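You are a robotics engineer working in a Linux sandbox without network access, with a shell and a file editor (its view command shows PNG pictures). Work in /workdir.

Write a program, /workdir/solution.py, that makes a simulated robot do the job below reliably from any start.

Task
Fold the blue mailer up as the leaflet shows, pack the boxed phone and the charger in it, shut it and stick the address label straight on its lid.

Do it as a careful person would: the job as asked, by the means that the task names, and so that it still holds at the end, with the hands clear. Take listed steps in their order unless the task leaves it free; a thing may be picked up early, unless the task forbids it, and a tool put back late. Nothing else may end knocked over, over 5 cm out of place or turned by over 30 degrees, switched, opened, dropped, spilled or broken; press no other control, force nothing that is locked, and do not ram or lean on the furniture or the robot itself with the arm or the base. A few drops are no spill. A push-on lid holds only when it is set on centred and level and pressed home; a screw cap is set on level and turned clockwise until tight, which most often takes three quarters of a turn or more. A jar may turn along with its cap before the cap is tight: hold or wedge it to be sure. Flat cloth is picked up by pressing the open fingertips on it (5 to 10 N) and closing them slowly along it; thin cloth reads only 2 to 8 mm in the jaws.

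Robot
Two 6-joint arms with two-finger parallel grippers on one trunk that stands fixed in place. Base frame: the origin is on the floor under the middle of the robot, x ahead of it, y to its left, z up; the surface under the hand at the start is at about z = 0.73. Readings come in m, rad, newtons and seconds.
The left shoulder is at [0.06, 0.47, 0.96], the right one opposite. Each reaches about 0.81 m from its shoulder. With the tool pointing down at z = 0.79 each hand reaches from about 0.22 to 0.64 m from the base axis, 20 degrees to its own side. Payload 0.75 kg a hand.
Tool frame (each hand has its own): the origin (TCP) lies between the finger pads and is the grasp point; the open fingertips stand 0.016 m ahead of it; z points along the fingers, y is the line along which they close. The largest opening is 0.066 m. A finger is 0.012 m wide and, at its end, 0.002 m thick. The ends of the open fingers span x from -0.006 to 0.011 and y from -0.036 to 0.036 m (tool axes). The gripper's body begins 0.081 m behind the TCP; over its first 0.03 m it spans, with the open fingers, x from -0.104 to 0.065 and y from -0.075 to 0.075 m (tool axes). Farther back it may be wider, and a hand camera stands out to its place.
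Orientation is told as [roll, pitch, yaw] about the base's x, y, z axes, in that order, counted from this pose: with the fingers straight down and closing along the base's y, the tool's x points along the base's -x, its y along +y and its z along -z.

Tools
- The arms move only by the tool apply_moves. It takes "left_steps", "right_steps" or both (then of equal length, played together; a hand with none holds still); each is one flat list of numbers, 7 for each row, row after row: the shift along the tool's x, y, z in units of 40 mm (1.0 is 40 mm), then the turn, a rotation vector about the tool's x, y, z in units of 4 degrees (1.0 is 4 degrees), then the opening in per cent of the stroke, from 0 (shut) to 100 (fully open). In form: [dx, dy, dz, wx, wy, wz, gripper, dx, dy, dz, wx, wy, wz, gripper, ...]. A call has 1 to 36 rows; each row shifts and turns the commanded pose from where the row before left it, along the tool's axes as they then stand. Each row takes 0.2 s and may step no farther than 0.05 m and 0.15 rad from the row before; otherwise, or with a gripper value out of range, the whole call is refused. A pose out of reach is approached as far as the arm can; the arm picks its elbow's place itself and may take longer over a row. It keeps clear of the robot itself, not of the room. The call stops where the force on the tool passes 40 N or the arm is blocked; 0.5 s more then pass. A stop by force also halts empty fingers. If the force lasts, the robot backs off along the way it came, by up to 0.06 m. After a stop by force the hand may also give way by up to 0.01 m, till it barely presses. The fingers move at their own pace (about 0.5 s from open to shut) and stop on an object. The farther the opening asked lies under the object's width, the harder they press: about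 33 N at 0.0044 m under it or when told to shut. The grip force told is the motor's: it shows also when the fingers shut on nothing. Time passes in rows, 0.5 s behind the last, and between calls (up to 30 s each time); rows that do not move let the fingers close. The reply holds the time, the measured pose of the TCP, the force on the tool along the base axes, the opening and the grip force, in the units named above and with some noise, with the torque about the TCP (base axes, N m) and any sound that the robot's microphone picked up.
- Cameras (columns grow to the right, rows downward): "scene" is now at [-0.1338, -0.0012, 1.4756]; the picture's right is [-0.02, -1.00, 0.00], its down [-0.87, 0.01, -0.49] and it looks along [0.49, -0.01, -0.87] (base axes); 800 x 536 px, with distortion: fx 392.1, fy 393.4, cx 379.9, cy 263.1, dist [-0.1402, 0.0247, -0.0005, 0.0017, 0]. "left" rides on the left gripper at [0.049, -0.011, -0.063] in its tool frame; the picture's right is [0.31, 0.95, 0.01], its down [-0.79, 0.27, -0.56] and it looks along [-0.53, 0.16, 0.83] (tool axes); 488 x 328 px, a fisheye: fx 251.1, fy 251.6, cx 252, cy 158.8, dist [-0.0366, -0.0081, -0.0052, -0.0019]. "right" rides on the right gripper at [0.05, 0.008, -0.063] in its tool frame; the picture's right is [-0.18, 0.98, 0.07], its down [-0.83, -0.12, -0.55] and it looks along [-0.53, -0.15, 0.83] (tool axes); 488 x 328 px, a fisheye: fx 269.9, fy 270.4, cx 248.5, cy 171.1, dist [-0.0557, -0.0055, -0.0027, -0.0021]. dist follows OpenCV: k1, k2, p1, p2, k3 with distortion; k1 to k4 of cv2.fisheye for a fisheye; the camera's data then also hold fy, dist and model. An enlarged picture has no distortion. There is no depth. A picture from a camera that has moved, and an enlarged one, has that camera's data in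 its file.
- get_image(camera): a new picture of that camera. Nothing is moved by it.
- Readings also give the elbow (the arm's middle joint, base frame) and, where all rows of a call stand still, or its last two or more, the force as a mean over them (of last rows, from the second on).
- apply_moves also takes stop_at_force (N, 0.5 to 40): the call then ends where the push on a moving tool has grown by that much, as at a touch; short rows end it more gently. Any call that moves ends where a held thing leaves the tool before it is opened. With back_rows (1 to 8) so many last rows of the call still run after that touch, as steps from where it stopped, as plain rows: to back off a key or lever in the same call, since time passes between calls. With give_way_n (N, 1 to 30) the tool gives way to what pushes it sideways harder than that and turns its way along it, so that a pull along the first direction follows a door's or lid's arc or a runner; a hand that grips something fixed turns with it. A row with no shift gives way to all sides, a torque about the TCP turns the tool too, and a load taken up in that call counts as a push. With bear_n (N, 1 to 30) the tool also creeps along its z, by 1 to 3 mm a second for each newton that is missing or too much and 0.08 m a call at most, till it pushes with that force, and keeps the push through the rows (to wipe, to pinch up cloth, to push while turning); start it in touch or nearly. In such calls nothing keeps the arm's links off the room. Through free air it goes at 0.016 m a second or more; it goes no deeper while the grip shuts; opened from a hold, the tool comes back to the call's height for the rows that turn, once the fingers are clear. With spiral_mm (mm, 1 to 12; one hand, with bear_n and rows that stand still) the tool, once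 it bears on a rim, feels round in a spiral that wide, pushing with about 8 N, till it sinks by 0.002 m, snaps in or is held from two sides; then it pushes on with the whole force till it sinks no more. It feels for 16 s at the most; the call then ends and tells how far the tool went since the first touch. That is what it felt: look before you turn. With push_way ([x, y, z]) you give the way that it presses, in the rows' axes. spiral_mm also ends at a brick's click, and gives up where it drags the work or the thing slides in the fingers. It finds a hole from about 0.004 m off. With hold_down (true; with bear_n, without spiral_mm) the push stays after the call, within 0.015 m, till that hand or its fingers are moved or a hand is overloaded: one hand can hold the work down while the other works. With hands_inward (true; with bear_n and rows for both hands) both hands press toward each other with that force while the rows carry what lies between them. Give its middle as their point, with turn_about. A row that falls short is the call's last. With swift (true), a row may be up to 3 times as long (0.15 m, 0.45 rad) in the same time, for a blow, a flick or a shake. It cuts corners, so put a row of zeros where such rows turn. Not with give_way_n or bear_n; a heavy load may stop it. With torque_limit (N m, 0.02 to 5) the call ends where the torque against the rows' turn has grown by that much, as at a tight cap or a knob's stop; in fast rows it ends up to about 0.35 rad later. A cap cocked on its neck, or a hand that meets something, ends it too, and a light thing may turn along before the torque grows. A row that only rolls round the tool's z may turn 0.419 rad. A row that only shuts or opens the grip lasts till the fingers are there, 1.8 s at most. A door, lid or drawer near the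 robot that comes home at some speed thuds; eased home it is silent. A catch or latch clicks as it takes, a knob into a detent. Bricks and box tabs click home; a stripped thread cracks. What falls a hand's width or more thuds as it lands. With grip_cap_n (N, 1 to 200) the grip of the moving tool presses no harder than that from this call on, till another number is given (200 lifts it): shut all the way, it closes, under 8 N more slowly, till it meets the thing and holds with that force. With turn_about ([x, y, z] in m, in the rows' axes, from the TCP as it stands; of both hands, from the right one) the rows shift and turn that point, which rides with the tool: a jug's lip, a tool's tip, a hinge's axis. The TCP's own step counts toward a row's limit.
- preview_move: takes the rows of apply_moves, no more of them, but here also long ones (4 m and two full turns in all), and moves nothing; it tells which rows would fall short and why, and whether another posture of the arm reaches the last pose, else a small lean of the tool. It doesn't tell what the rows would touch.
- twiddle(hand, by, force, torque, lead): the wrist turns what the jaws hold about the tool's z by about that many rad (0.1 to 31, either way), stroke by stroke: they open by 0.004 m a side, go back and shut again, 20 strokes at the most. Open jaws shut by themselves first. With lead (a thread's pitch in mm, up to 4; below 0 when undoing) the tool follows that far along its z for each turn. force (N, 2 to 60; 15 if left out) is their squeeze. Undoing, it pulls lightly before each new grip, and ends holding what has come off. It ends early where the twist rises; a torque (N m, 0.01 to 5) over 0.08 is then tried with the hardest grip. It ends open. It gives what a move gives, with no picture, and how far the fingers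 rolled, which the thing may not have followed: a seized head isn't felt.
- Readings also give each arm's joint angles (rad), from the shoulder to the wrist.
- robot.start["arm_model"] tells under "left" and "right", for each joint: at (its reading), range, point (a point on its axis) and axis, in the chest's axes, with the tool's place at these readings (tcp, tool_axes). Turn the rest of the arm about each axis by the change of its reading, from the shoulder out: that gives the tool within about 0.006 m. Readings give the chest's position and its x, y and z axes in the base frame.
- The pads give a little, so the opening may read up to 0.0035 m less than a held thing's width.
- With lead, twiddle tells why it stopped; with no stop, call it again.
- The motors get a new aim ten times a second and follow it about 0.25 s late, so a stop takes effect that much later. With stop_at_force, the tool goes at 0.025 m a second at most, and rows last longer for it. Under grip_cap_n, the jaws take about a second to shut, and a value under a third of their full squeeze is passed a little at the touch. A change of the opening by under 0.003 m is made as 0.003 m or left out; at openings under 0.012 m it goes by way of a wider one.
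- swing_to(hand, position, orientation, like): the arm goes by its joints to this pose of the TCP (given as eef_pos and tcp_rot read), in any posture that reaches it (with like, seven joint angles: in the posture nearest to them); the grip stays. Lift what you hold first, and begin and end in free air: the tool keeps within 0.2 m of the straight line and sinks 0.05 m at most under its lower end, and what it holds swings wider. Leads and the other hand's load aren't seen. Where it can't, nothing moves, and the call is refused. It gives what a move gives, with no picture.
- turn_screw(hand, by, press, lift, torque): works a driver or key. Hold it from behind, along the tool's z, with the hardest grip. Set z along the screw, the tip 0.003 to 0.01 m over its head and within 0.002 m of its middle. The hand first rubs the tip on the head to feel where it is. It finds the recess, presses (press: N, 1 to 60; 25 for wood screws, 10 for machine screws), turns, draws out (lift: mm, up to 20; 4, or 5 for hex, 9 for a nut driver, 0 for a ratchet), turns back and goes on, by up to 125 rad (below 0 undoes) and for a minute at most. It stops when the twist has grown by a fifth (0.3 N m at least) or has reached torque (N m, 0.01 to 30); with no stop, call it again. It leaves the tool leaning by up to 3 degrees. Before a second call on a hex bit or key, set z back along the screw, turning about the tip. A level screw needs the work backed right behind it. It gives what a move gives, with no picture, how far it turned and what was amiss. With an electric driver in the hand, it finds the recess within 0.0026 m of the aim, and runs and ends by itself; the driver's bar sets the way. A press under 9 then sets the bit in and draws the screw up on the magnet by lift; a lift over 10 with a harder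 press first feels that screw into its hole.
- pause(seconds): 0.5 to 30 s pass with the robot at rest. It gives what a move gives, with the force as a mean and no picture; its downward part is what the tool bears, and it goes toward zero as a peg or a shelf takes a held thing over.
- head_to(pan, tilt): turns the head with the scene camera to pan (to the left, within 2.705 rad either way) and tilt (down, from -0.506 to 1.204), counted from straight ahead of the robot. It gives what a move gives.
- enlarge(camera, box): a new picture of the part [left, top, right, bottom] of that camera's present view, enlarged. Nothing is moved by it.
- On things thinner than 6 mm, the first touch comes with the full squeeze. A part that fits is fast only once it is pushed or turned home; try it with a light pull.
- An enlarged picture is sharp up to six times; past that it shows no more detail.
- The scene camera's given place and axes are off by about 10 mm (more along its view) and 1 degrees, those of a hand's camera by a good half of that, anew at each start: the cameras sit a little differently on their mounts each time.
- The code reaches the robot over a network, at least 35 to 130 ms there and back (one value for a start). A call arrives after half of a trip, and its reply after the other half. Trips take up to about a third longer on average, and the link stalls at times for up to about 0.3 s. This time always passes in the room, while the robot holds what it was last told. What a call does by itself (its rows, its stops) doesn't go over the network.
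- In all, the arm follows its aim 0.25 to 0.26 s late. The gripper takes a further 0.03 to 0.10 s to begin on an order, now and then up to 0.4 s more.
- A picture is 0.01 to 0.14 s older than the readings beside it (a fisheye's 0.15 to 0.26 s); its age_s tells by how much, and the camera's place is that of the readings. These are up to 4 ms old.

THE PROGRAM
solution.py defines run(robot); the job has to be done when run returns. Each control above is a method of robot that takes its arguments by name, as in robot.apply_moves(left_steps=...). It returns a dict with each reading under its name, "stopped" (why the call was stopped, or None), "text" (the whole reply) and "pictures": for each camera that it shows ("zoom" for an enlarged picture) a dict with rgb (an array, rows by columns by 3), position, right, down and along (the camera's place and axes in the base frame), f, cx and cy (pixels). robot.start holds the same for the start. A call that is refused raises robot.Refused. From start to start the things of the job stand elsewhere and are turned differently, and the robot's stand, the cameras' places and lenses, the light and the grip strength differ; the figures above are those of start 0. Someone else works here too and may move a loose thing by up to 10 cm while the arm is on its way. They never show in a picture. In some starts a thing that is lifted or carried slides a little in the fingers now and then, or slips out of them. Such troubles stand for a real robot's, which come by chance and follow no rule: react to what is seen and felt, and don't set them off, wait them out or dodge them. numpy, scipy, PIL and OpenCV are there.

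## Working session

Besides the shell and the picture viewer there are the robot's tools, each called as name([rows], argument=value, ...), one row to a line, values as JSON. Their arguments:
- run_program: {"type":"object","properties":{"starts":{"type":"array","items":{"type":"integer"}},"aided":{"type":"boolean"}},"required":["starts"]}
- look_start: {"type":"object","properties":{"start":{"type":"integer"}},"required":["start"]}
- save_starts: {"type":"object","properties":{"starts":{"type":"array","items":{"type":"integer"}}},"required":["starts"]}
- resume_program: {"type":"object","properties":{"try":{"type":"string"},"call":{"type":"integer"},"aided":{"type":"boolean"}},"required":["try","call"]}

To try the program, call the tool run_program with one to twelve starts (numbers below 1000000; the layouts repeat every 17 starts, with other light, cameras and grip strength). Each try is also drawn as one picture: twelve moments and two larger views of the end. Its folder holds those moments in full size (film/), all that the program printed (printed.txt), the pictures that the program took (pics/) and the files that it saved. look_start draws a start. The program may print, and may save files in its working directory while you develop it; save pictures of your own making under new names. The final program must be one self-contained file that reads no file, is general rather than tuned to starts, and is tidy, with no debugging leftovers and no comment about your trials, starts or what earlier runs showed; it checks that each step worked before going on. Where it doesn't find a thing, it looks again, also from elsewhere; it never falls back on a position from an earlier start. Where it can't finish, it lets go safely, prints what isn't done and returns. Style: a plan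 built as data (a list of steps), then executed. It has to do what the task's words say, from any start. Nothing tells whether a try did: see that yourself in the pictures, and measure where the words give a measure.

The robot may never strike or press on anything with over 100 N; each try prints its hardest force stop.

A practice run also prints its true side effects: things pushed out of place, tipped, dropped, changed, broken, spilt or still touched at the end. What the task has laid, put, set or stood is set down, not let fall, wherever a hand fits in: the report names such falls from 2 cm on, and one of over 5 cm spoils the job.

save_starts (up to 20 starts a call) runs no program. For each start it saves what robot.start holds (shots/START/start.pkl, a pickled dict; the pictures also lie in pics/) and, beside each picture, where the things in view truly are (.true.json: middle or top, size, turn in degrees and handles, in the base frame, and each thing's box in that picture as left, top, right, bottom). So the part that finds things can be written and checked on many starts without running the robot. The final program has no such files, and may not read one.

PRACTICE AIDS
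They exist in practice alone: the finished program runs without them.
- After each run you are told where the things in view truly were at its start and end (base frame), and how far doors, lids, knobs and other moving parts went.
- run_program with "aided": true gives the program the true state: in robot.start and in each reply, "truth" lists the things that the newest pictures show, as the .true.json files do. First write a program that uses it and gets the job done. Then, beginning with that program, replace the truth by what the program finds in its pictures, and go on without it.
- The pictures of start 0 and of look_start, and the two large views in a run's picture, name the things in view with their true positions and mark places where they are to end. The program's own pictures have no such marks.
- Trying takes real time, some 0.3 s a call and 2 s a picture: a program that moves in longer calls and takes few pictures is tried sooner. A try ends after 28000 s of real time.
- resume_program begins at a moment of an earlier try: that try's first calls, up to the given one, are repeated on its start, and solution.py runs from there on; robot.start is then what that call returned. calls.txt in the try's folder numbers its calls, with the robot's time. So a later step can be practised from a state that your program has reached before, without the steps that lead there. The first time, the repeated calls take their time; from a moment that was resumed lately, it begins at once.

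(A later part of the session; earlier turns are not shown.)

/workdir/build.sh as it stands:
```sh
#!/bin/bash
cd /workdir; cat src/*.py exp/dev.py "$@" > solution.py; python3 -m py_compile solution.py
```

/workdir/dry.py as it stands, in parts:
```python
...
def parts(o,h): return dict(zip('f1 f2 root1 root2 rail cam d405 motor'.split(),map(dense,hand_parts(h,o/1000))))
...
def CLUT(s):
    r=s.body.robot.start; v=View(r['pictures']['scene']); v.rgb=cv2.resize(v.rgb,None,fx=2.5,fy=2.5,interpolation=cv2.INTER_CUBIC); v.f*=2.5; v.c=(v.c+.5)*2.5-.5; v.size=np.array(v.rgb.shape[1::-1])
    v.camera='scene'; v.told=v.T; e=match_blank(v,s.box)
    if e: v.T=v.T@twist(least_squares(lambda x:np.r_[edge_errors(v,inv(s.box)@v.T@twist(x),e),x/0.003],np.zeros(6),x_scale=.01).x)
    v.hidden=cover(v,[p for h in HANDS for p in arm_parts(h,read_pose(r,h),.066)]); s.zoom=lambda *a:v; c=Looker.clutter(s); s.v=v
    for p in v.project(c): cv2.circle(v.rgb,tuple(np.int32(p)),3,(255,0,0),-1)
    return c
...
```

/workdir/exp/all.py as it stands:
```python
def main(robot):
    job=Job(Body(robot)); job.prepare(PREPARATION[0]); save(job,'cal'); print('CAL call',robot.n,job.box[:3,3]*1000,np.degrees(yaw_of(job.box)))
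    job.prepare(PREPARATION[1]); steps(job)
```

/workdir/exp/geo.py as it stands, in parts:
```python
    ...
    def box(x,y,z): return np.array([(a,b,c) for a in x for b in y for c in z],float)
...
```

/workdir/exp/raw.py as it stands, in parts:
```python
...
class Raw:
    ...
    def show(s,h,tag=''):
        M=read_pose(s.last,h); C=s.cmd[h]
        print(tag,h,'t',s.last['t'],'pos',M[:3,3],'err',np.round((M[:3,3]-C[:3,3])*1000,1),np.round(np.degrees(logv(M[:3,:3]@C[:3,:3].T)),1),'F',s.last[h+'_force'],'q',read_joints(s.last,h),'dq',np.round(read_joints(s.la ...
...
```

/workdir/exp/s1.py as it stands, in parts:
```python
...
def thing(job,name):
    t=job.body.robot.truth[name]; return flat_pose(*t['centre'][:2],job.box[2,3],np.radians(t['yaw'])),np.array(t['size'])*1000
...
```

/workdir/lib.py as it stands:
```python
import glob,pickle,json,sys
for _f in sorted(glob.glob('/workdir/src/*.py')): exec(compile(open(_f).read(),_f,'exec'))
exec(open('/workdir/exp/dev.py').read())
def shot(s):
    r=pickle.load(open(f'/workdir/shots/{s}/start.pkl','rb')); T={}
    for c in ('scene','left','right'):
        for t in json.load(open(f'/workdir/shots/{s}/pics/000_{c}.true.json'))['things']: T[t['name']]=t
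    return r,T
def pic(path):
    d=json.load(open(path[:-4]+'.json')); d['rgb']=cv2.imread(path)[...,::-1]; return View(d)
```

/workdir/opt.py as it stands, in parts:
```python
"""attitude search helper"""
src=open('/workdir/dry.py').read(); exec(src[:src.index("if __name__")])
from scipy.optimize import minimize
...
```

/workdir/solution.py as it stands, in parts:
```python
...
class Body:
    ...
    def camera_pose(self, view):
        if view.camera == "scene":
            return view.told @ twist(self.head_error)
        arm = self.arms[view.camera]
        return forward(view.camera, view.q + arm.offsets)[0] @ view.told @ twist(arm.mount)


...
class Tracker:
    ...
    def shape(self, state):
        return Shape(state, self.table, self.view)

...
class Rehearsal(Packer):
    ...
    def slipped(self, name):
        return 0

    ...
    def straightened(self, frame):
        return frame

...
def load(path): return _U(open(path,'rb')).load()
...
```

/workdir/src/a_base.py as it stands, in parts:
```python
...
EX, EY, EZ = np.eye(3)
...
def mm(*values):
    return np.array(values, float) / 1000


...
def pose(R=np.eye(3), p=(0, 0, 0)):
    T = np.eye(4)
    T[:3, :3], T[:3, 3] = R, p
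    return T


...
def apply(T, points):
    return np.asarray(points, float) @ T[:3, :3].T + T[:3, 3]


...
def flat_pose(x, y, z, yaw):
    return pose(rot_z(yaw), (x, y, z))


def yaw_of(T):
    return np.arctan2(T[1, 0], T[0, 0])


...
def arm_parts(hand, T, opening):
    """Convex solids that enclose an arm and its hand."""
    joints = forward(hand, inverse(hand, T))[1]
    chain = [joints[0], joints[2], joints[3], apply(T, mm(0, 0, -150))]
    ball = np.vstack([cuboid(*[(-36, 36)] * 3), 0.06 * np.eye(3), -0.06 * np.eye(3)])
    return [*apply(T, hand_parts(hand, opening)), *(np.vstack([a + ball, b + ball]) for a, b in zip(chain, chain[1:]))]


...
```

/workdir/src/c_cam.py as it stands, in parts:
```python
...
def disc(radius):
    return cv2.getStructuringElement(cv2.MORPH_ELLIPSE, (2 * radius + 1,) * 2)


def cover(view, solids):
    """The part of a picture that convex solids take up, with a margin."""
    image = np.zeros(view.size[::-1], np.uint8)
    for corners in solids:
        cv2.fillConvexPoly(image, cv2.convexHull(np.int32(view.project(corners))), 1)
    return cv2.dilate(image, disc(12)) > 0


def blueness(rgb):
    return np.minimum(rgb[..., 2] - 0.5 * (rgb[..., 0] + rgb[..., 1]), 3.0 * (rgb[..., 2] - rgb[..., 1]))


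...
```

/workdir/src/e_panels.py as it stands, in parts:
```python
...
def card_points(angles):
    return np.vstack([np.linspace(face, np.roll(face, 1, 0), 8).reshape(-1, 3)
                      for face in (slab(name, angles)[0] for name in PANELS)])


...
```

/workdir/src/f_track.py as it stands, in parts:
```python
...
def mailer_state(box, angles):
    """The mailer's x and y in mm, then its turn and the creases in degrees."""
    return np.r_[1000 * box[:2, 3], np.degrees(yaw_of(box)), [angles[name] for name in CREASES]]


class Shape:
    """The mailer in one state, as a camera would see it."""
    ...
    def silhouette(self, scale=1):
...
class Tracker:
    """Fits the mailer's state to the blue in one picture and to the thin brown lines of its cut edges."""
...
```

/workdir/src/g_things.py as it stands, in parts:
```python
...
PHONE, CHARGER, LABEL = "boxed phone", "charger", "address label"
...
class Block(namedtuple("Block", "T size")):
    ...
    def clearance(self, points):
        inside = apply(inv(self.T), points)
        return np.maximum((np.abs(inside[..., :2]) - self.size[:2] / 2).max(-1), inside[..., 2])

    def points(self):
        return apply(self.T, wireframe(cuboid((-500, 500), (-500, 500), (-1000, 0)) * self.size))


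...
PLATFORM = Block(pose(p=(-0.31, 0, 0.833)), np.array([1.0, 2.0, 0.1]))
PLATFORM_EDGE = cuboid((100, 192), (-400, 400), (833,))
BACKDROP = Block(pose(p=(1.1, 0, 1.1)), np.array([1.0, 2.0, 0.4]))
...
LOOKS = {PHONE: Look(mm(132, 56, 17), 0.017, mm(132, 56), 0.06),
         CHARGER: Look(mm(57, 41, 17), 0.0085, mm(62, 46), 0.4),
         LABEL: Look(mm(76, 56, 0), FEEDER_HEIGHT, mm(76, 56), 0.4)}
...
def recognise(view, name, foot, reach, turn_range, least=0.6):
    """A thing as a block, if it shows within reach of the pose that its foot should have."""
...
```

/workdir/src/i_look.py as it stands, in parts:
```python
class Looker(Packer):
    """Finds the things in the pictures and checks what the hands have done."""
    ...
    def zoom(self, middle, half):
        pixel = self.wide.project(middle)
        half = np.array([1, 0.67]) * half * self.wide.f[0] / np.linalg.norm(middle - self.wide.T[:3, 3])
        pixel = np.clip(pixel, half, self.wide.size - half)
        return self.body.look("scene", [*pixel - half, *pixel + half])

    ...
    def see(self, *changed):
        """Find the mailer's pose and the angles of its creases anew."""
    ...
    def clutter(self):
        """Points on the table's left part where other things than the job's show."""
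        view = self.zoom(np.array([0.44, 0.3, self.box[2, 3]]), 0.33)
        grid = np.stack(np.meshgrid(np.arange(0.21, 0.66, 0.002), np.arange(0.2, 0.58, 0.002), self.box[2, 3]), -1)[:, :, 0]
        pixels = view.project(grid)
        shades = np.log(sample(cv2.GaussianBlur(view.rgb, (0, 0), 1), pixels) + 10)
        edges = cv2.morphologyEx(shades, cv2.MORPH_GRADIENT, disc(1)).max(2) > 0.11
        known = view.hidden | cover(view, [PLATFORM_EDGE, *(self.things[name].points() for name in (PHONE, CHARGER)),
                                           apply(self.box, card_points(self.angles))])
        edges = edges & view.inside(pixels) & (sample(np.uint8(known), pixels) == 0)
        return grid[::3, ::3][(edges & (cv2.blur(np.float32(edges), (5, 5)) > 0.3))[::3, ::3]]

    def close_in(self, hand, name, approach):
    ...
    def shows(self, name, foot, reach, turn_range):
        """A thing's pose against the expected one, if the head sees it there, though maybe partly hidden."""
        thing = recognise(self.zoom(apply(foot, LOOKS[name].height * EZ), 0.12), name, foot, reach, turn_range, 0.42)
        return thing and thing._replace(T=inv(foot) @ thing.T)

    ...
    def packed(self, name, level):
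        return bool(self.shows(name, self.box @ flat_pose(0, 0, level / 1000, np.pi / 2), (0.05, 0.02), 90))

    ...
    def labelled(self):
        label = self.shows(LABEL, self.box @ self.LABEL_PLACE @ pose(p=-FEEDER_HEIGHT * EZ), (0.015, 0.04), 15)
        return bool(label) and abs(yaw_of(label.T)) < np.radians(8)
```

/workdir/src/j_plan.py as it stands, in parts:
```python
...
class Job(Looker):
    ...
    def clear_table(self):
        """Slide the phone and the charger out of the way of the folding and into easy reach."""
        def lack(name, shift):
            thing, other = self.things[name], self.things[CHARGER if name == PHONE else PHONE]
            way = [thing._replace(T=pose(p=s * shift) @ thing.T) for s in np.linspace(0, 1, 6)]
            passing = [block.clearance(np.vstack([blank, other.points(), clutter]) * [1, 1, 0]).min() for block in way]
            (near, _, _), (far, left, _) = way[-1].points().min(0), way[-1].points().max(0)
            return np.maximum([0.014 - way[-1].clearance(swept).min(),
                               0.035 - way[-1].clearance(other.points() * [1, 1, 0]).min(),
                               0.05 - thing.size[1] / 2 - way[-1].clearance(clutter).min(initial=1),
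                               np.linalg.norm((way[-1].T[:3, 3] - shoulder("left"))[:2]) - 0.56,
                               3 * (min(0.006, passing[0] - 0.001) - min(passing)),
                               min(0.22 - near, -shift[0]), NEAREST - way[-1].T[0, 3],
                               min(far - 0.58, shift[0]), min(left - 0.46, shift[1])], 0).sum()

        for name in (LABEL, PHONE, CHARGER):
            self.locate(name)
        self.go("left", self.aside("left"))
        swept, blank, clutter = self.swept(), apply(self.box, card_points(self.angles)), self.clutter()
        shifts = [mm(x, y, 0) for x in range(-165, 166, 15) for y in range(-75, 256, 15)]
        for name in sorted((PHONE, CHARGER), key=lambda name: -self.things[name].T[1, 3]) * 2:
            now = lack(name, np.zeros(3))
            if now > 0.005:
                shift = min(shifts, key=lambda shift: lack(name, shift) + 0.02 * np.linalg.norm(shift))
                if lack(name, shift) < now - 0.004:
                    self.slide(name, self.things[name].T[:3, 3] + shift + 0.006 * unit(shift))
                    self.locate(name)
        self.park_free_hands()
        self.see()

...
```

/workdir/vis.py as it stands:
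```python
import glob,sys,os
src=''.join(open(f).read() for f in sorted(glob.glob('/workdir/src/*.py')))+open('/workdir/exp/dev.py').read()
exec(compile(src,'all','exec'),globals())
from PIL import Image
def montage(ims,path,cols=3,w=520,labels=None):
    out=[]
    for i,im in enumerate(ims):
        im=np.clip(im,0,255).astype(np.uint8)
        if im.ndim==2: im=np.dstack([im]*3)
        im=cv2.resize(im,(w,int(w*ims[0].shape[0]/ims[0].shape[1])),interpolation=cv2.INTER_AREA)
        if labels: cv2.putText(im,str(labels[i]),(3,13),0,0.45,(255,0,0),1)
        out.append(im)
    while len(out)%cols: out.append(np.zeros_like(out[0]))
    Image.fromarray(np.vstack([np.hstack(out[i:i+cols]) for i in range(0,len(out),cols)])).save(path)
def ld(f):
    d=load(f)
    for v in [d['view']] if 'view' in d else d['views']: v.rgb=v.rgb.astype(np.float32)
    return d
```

View /workdir/pics/m.png

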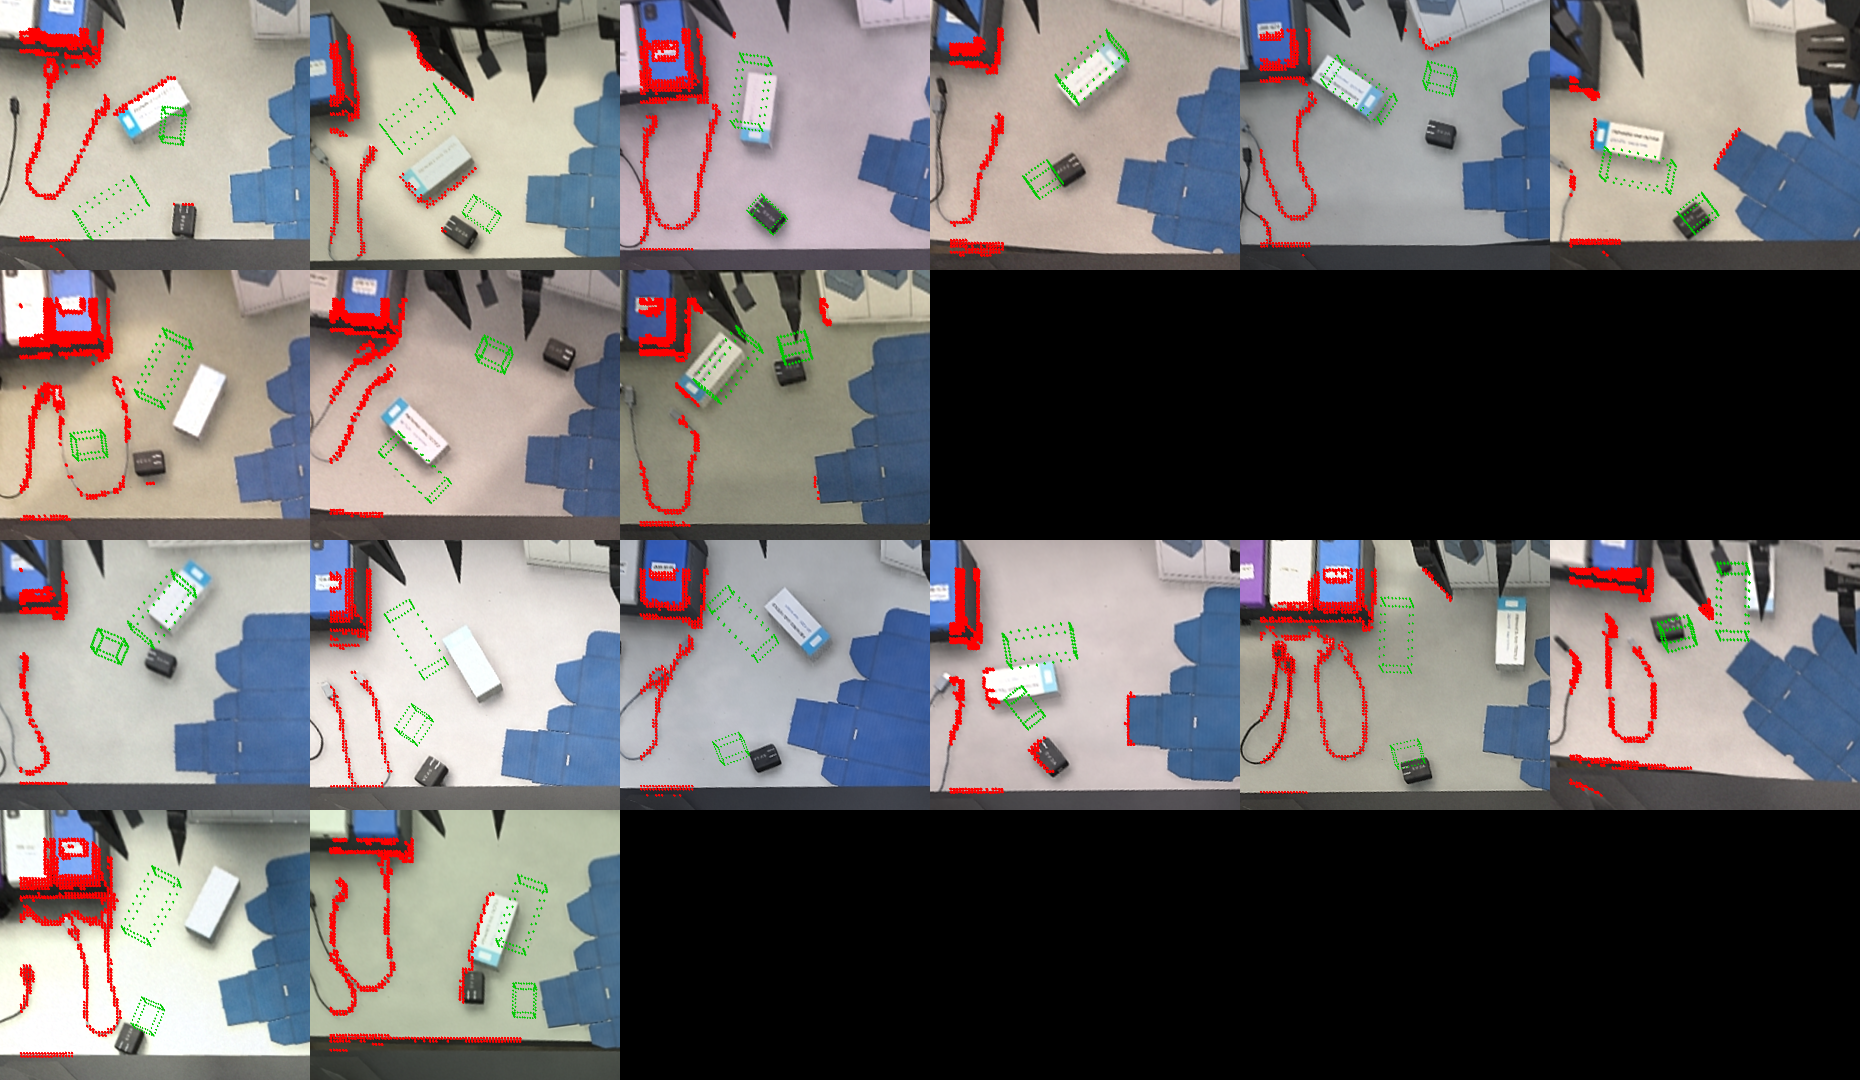

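```bash
cd /workdir && ./ed <<'EOF'
sub('i','''        return grid[::3, ::3][(edges & (cv2.blur(np.float32(edges), (5, 5)) > 0.3))[::3, ::3]]
''','''        parts = ndimage.label(cv2.dilate(np.uint8(edges), disc(4)))[0] * edges
        edges = cv2.dilate(np.uint8(edges & (np.bincount(parts.ravel())[parts] > 40)), np.ones((25, 1)), anchor=(0, 24))
        edges = cv2.morphologyEx(np.pad(edges, 60), cv2.MORPH_CLOSE, np.ones((1, 61)))[60:-60, 60:-60]
        return grid[::3, ::3][edges[::3, ::3] > 0]
''')
sub('i','''np.arange(0.21, 0.66, 0.002), np.arange(0.2, 0.58, 0.002)''','''np.arange(0.25, 0.66, 0.002), np.arange(0.25, 0.56, 0.002)''')
sub('i','''[PLATFORM_EDGE, *(self.things[name].points() for name in (PHONE, CHARGER)),
                                           apply(self.box, card_points(self.angles))])''','''[PLATFORM_EDGE, self.things[PHONE].points(), self.things[CHARGER].points(),
                                           apply(self.box, 1.05 * card_points(self.angles))])''')
sub('i',"where other things than the job's show.","where other things show, and in the gaps between them.")
sub('g','(-400, 400), (833,)','(-550, 550), (833,)')
sub('j','0.05 - thing.size[1] / 2 - way[-1].clearance(clutter).min(initial=1),','-way[-1]._replace(size=mm(40, 92, 0)).clearance(clutter).min(initial=1),')
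s=open('/workdir/dry.py').read()
s=s.replace("s.zoom=lambda *a:v; c=Looker.clutter(s); s.v=v","""s.zoom=lambda *a:v; s.v=v
    for n in (PHONE,CHARGER): t=s.things[n]; s.things[n]=recognise(v,n,flat_pose(*t.T[:2,3],s.box[2,3],yaw_of(t.T)),(.04,.04),9,.5) or t
    c=Looker.clutter(s)""")
open('/workdir/dry.py','w').write(s)
EOF
(OMP_NUM_THREADS=1 python3 dry.py 0 1 2 3 4 5 6 7 8 c > /tmp/d0.txt 2>&1 & OMP_NUM_THREADS=1 python3 dry.py 9 10 11 12 13 14 15 16 c > /tmp/d9.txt 2>&1; wait); cat /tmp/d0.txt /tmp/d9.txt | grep -v "^ pose.*| $\|WARN\|cpu" | cut -c1-150;  python3 -c "
import cv2,numpy as np
cv2.imwrite('pics/m.png',np.vstack([cv2.imread('pics/dry0.png'),cv2.imread('pics/dry9.png')]))"
```

```text
START 0 [0.317, -0.063, 0.732] 3.0
Traceback (most recent call last):
  File "/workdir/dry.py", line 90, in <module>
    job.clear_table()
    ~~~~~~~~~~~~~~~^^
  File "/workdir/src/j_plan.py", line 130, in clear_table
    swept, blank, clutter = self.swept(), apply(self.box, card_points(self.angles)), self.clutter()
                                                                                     ~~~~~~~~~~~~^^
  File "/workdir/dry.py", line 63, in <lambda>
    Job.see=lambda *a:None; Job.close_in=lambda s,h,n,ap:(s.go(h,*ap(s.things[n])),s.things[n])[1]; Job.clutter=lambda s:CLUT(s); Job.gripped=Rehearsa
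                                                                                                                         ~~~~^^^
  File "/workdir/dry.py", line 79, in CLUT
    for n in (PHONE,CHARGER): t=s.things[n]; s.things[n]=recognise(v,n,flat_pose(*t.T[:2,3],s.box[2,3],yaw_of(t.T)),(.04,.04),9,.5) or t
                                                         ~~~~~~~~~^^^^^^^^^^^^^^^^^^^^^^^^^^^^^^^^^^^^^^^^^^^^^^^^^^^^^^^^^^^^^^^^^
  File "<string>", line 20, in recognise
KeyError: 'robot'
START 9 [0.308, 0.054, 0.722] 1.0
Traceback (most recent call last):
  File "/workdir/dry.py", line 90, in <module>
    job.clear_table()
    ~~~~~~~~~~~~~~~^^
  File "/workdir/src/j_plan.py", line 130, in clear_table
    swept, blank, clutter = self.swept(), apply(self.box, card_points(self.angles)), self.clutter()
                                                                                     ~~~~~~~~~~~~^^
  File "/workdir/dry.py", line 63, in <lambda>
    Job.see=lambda *a:None; Job.close_in=lambda s,h,n,ap:(s.go(h,*ap(s.things[n])),s.things[n])[1]; Job.clutter=lambda s:CLUT(s); Job.gripped=Rehearsa
                                                                                                                         ~~~~^^^
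  File "/workdir/dry.py", line 79, in CLUT
    for n in (PHONE,CHARGER): t=s.things[n]; s.things[n]=recognise(v,n,flat_pose(*t.T[:2,3],s.box[2,3],yaw_of(t.T)),(.04,.04),9,.5) or t
                                                         ~~~~~~~~~^^^^^^^^^^^^^^^^^^^^^^^^^^^^^^^^^^^^^^^^^^^^^^^^^^^^^^^^^^^^^^^^^
  File "<string>", line 20, in recognise
KeyError: 'robot'
```

View /workdir/pics/m.png

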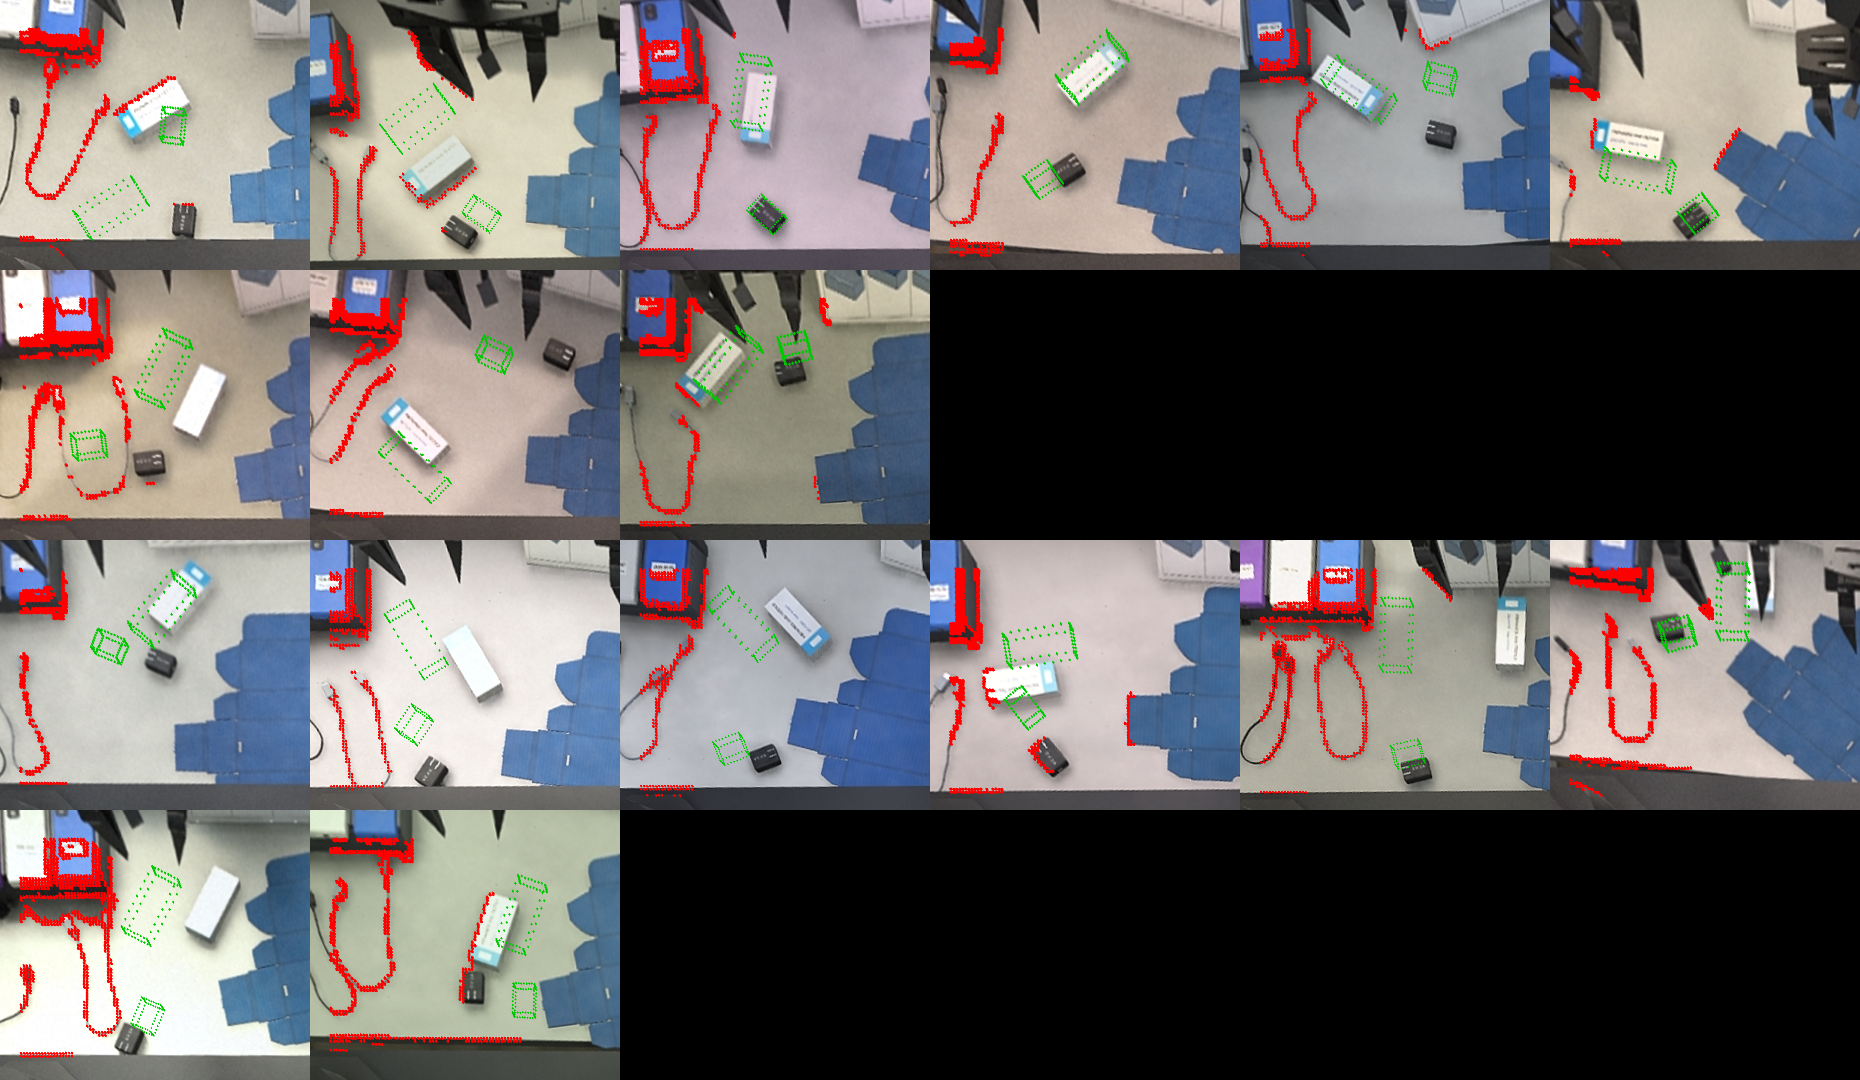

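```bash
cd /workdir && sed -i 's/s.things\[n\]=recognise(/s.things[n]=_rec(/' dry.py && cat > dryall.sh <<'EOF'
#!/bin/bash
cd /workdir
(OMP_NUM_THREADS=1 python3 dry.py 0 1 2 3 4 5 6 7 8 $1 > /tmp/d0.txt 2>&1 & OMP_NUM_THREADS=1 python3 dry.py 9 10 11 12 13 14 15 16 $1 > /tmp/d9.txt 2>&1; wait); cat /tmp/d0.txt /tmp/d9.txt | grep -v "^ pose.*| $\|WARN\|cpu" | cut -c1-150
python3 -c "
import cv2,numpy as np
cv2.imwrite('pics/m.png',cv2.resize(np.vstack([cv2.imread('pics/dry0.png'),cv2.imread('pics/dry9.png')]),None,fx=.75,fy=.75,interpolation=cv2.INTER_AREA))"
EOF
chmod +x dryall.sh; ./dryall.sh c | tr '\n' ';' | sed 's/START/\nSTART/g; s/slide //g'
```

```text
START 0 [0.317, -0.063, 0.732] 3.0; boxed phone 491 310 -> 510 329; charger 275 250 -> 291 346;
START 1 [0.324, -0.037, 0.734] -4.0; boxed phone 376 360 -> 487 392; charger 252 317 -> 288 334;
START 2 [0.351, -0.075, 0.733] -15.0; boxed phone 491 336 -> 336 414;
START 3 [0.335, 0.025, 0.737] -10.0; charger 375 340 -> 358 391;
START 4 [0.355, -0.042, 0.727] 2.0; charger 445 217 -> 556 217;
START 5 [0.294, 0.073, 0.732] -33.0; boxed phone 427 455 -> 361 455;
START 6 [0.334, -0.061, 0.733] 8.0; charger 329 318 -> 293 318; boxed phone 446 217 -> 510 312;
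START 7 [0.326, -0.028, 0.729] -4.0; boxed phone 388 404 -> 307 404; charger 545 122 -> 545 248;
START 8 [0.338, 0.002, 0.728] 7.0; charger 511 278 -> 511 299;
START 9 [0.308, 0.054, 0.722] 1.0; charger 469 295 -> 501 361; boxed phone 595 256 -> 574 256; charger 501 361 -> 501 397; boxed phone 574 256 -> 574 292;
START 10 [0.269, 0.019, 0.732] -7.0; charger 249 373 -> 329 421; boxed phone 464 291 -> 512 402;
START 11 [0.313, 0.065, 0.732] -12.0; charger 279 327 -> 296 392; boxed phone 541 259 -> 541 370;
START 12 [0.347, -0.018, 0.736] -3.0; boxed phone 425 431 -> 491 431;
START 13 [0.332, -0.087, 0.721] -6.0; charger 255 265 -> 289 315; boxed phone 525 77 -> 525 308;
START 14 [0.358, 0.063, 0.735] -36.0; boxed phone 635 186 -> 586 251;
START 15 [0.374, -0.041, 0.73] 12.0; charger 257 358 -> 293 340; boxed phone 522 192 -> 522 333;
START 16 [0.358, -0.077, 0.733] 11.0; charger 360 291 -> 344 372; boxed phone 467 248 -> 498 404;
```

View /workdir/pics/m.png

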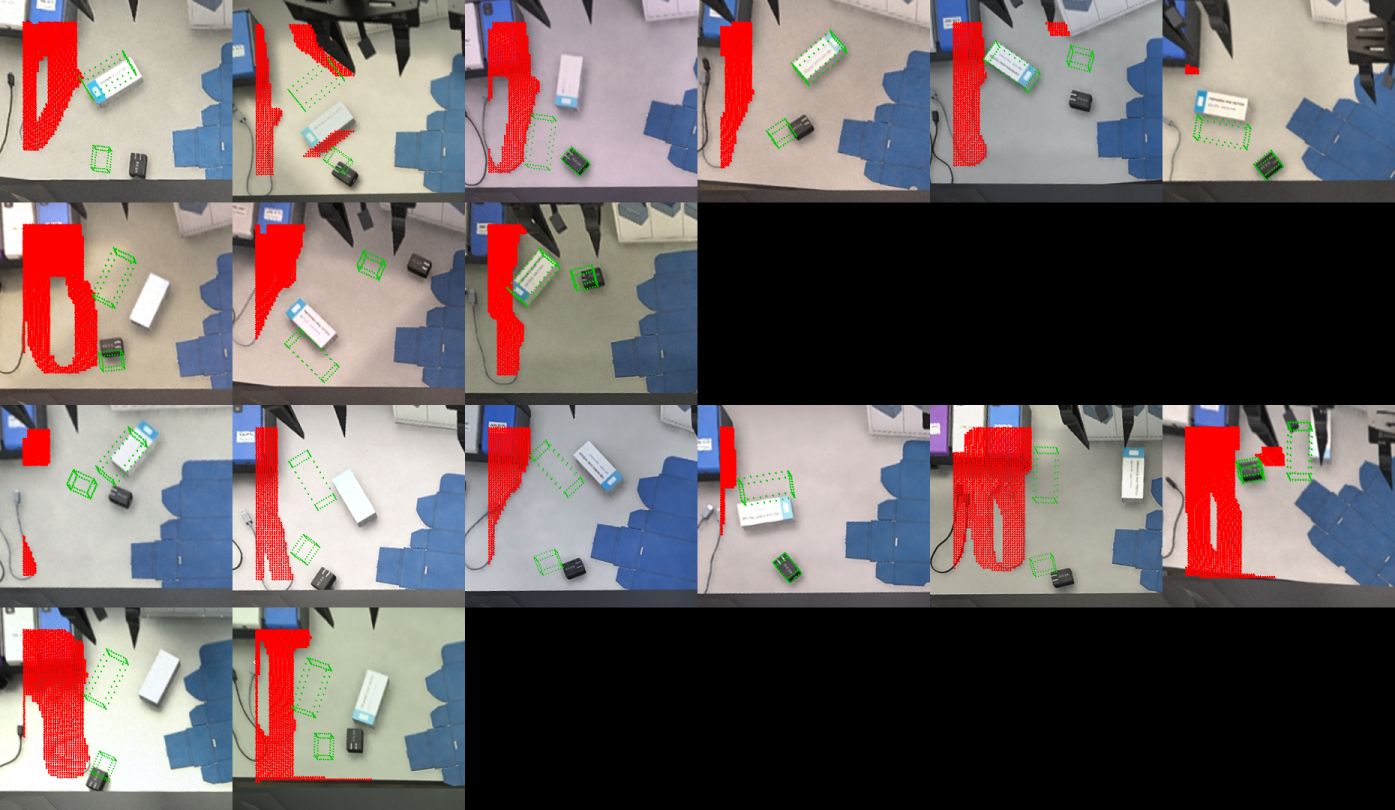

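```bash
cd /workdir && ./build.sh exp/truth.py exp/all.py && python3 -m pyflakes solution.py 2>&1 | head; cat > t4.py <<'EOF'
exec(open('/workdir/vis.py').read())
# offline exercise of see()/shows() with recorded pictures
job=load('runs/059_start8/ck_20.pkl')[0]
w=job.wide; w.T=job.body.camera_pose(w); fs=sorted(glob.glob('runs/059_start8/pics/*_scene.png')); w.rgb=np.float32(Image.open(fs[1] if fs[0].endswith('000_scene.png') else fs[0]).convert('RGB'))
job.other_blue=np.zeros(w.rgb.shape[:2],np.uint8)
def use(f):
    d=ld('runs/059_start8/'+f); v=d['view']; v.hidden=cover(v,[p for h,(T,o) in d['hands'].items() for p in arm_parts(h,T,o)]); job.zoom=lambda *a:v; job.box=d['box']; job.body.where=lambda h:d['hands'][h][0]; return d
job.seen=mailer_state(job.box,job.angles)
use('see_408.pkl'); job.see('lid','flap'); print(job.seen)
use('see_437.pkl'); job.see(); print(job.seen)
use('held_419.pkl'); print(job.straightened(np.eye(4),109)*100)
for f in ('packed_409.pkl','packed_438.pkl'): use(f); print(job.labelled())
for f in ('packed_307.pkl','packed_328.pkl','packed_345.pkl'): use(f); print(job.packed(PHONE,3),job.packed(CHARGER,20))
use('held_320.pkl'); print(job.slipped(PHONE,80))
EOF
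python3 t4.py
```

```text
python3.13: No module named pyflakesTraceback (most recent call last):
  File "all", line 299, in call
AttributeError: 'NoneType' object has no attribute 'apply_moves'

During handling of the above exception, another exception occurred:

Traceback (most recent call last):
  File "/workdir/t4.py", line 9, in <module>
    use('see_408.pkl'); job.see('lid','flap'); print(job.seen)
                        ~~~~~~~^^^^^^^^^^^^^^
  File "all", line 1651, in see
  File "all", line 1001, in go
  File "all", line 998, in play
  File "all", line 371, in move
  File "all", line 300, in call
AttributeError: 'NoneType' object has no attribute 'Refused'
```

```bash
cd /workdir && ./ed <<'EOF'
sub('j','lack(name, shift) + 0.02 * np','lack(name, shift) + 0.05 * np')
sub('t4.py',"job.other_blue=np.zeros(w.rgb.shape[:2],np.uint8)","""j0=load('runs/059_start8/ck_cal.pkl')[0]; card=cv2.dilate(Shape(mailer_state(j0.box,j0.angles),j0.box[2,3],w).silhouette(),disc(3))
job.other_blue=cv2.dilate(np.uint8((blueness(w.rgb)>0.1*w.rgb[...,2]+4)&(card==0)),disc(1)); _m=Tracker.misfit; Tracker.misfit=lambda s,x:(print('misfit',_m(s,x)),_m(s,x))[1]""")
EOF
python3 t4.py
```

```text
misfit 0.006013034241889605
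misfit 0.006013034241889605
[360.8  61.1  -2.9  89.1  91.6  92.   90.7  89.4  88.8  87.1 180.   91.3  89.5  89.5  90.8 180.   89.2]
misfit 0.009191962377084225
misfit 0.006776400171013253
misfit 0.006776400171013253
[361.1  61.3  -3.   88.9  91.8  92.   90.7  89.4  88.8  87.4 180.   91.3  89.5  89.5  90.5 180.   89.2]
[[ 99.9  -3.3   0.   -0.1]
 [  3.3  99.9   0.    0. ]
 [  0.    0.  100.    0. ]
 [  0.    0.    0.  100. ]]
False
True
False False
True True
True True
-1.595467762049746
```

```bash
cd /workdir && ./ed <<'EOF'
sub('i','''        thing = recognise(self.zoom(apply(foot, LOOKS[name].height * EZ), 0.12), name, foot, reach, turn_range, 0.42)
''','''        view = self.zoom(apply(foot, LOOKS[name].height * EZ), 0.12)
        thing = recognise(view, name, foot, reach, turn_range, 0.56 if name == CHARGER else 0.42)
''')
EOF
./build.sh exp/truth.py exp/all.py
```

```text
(no output)
```

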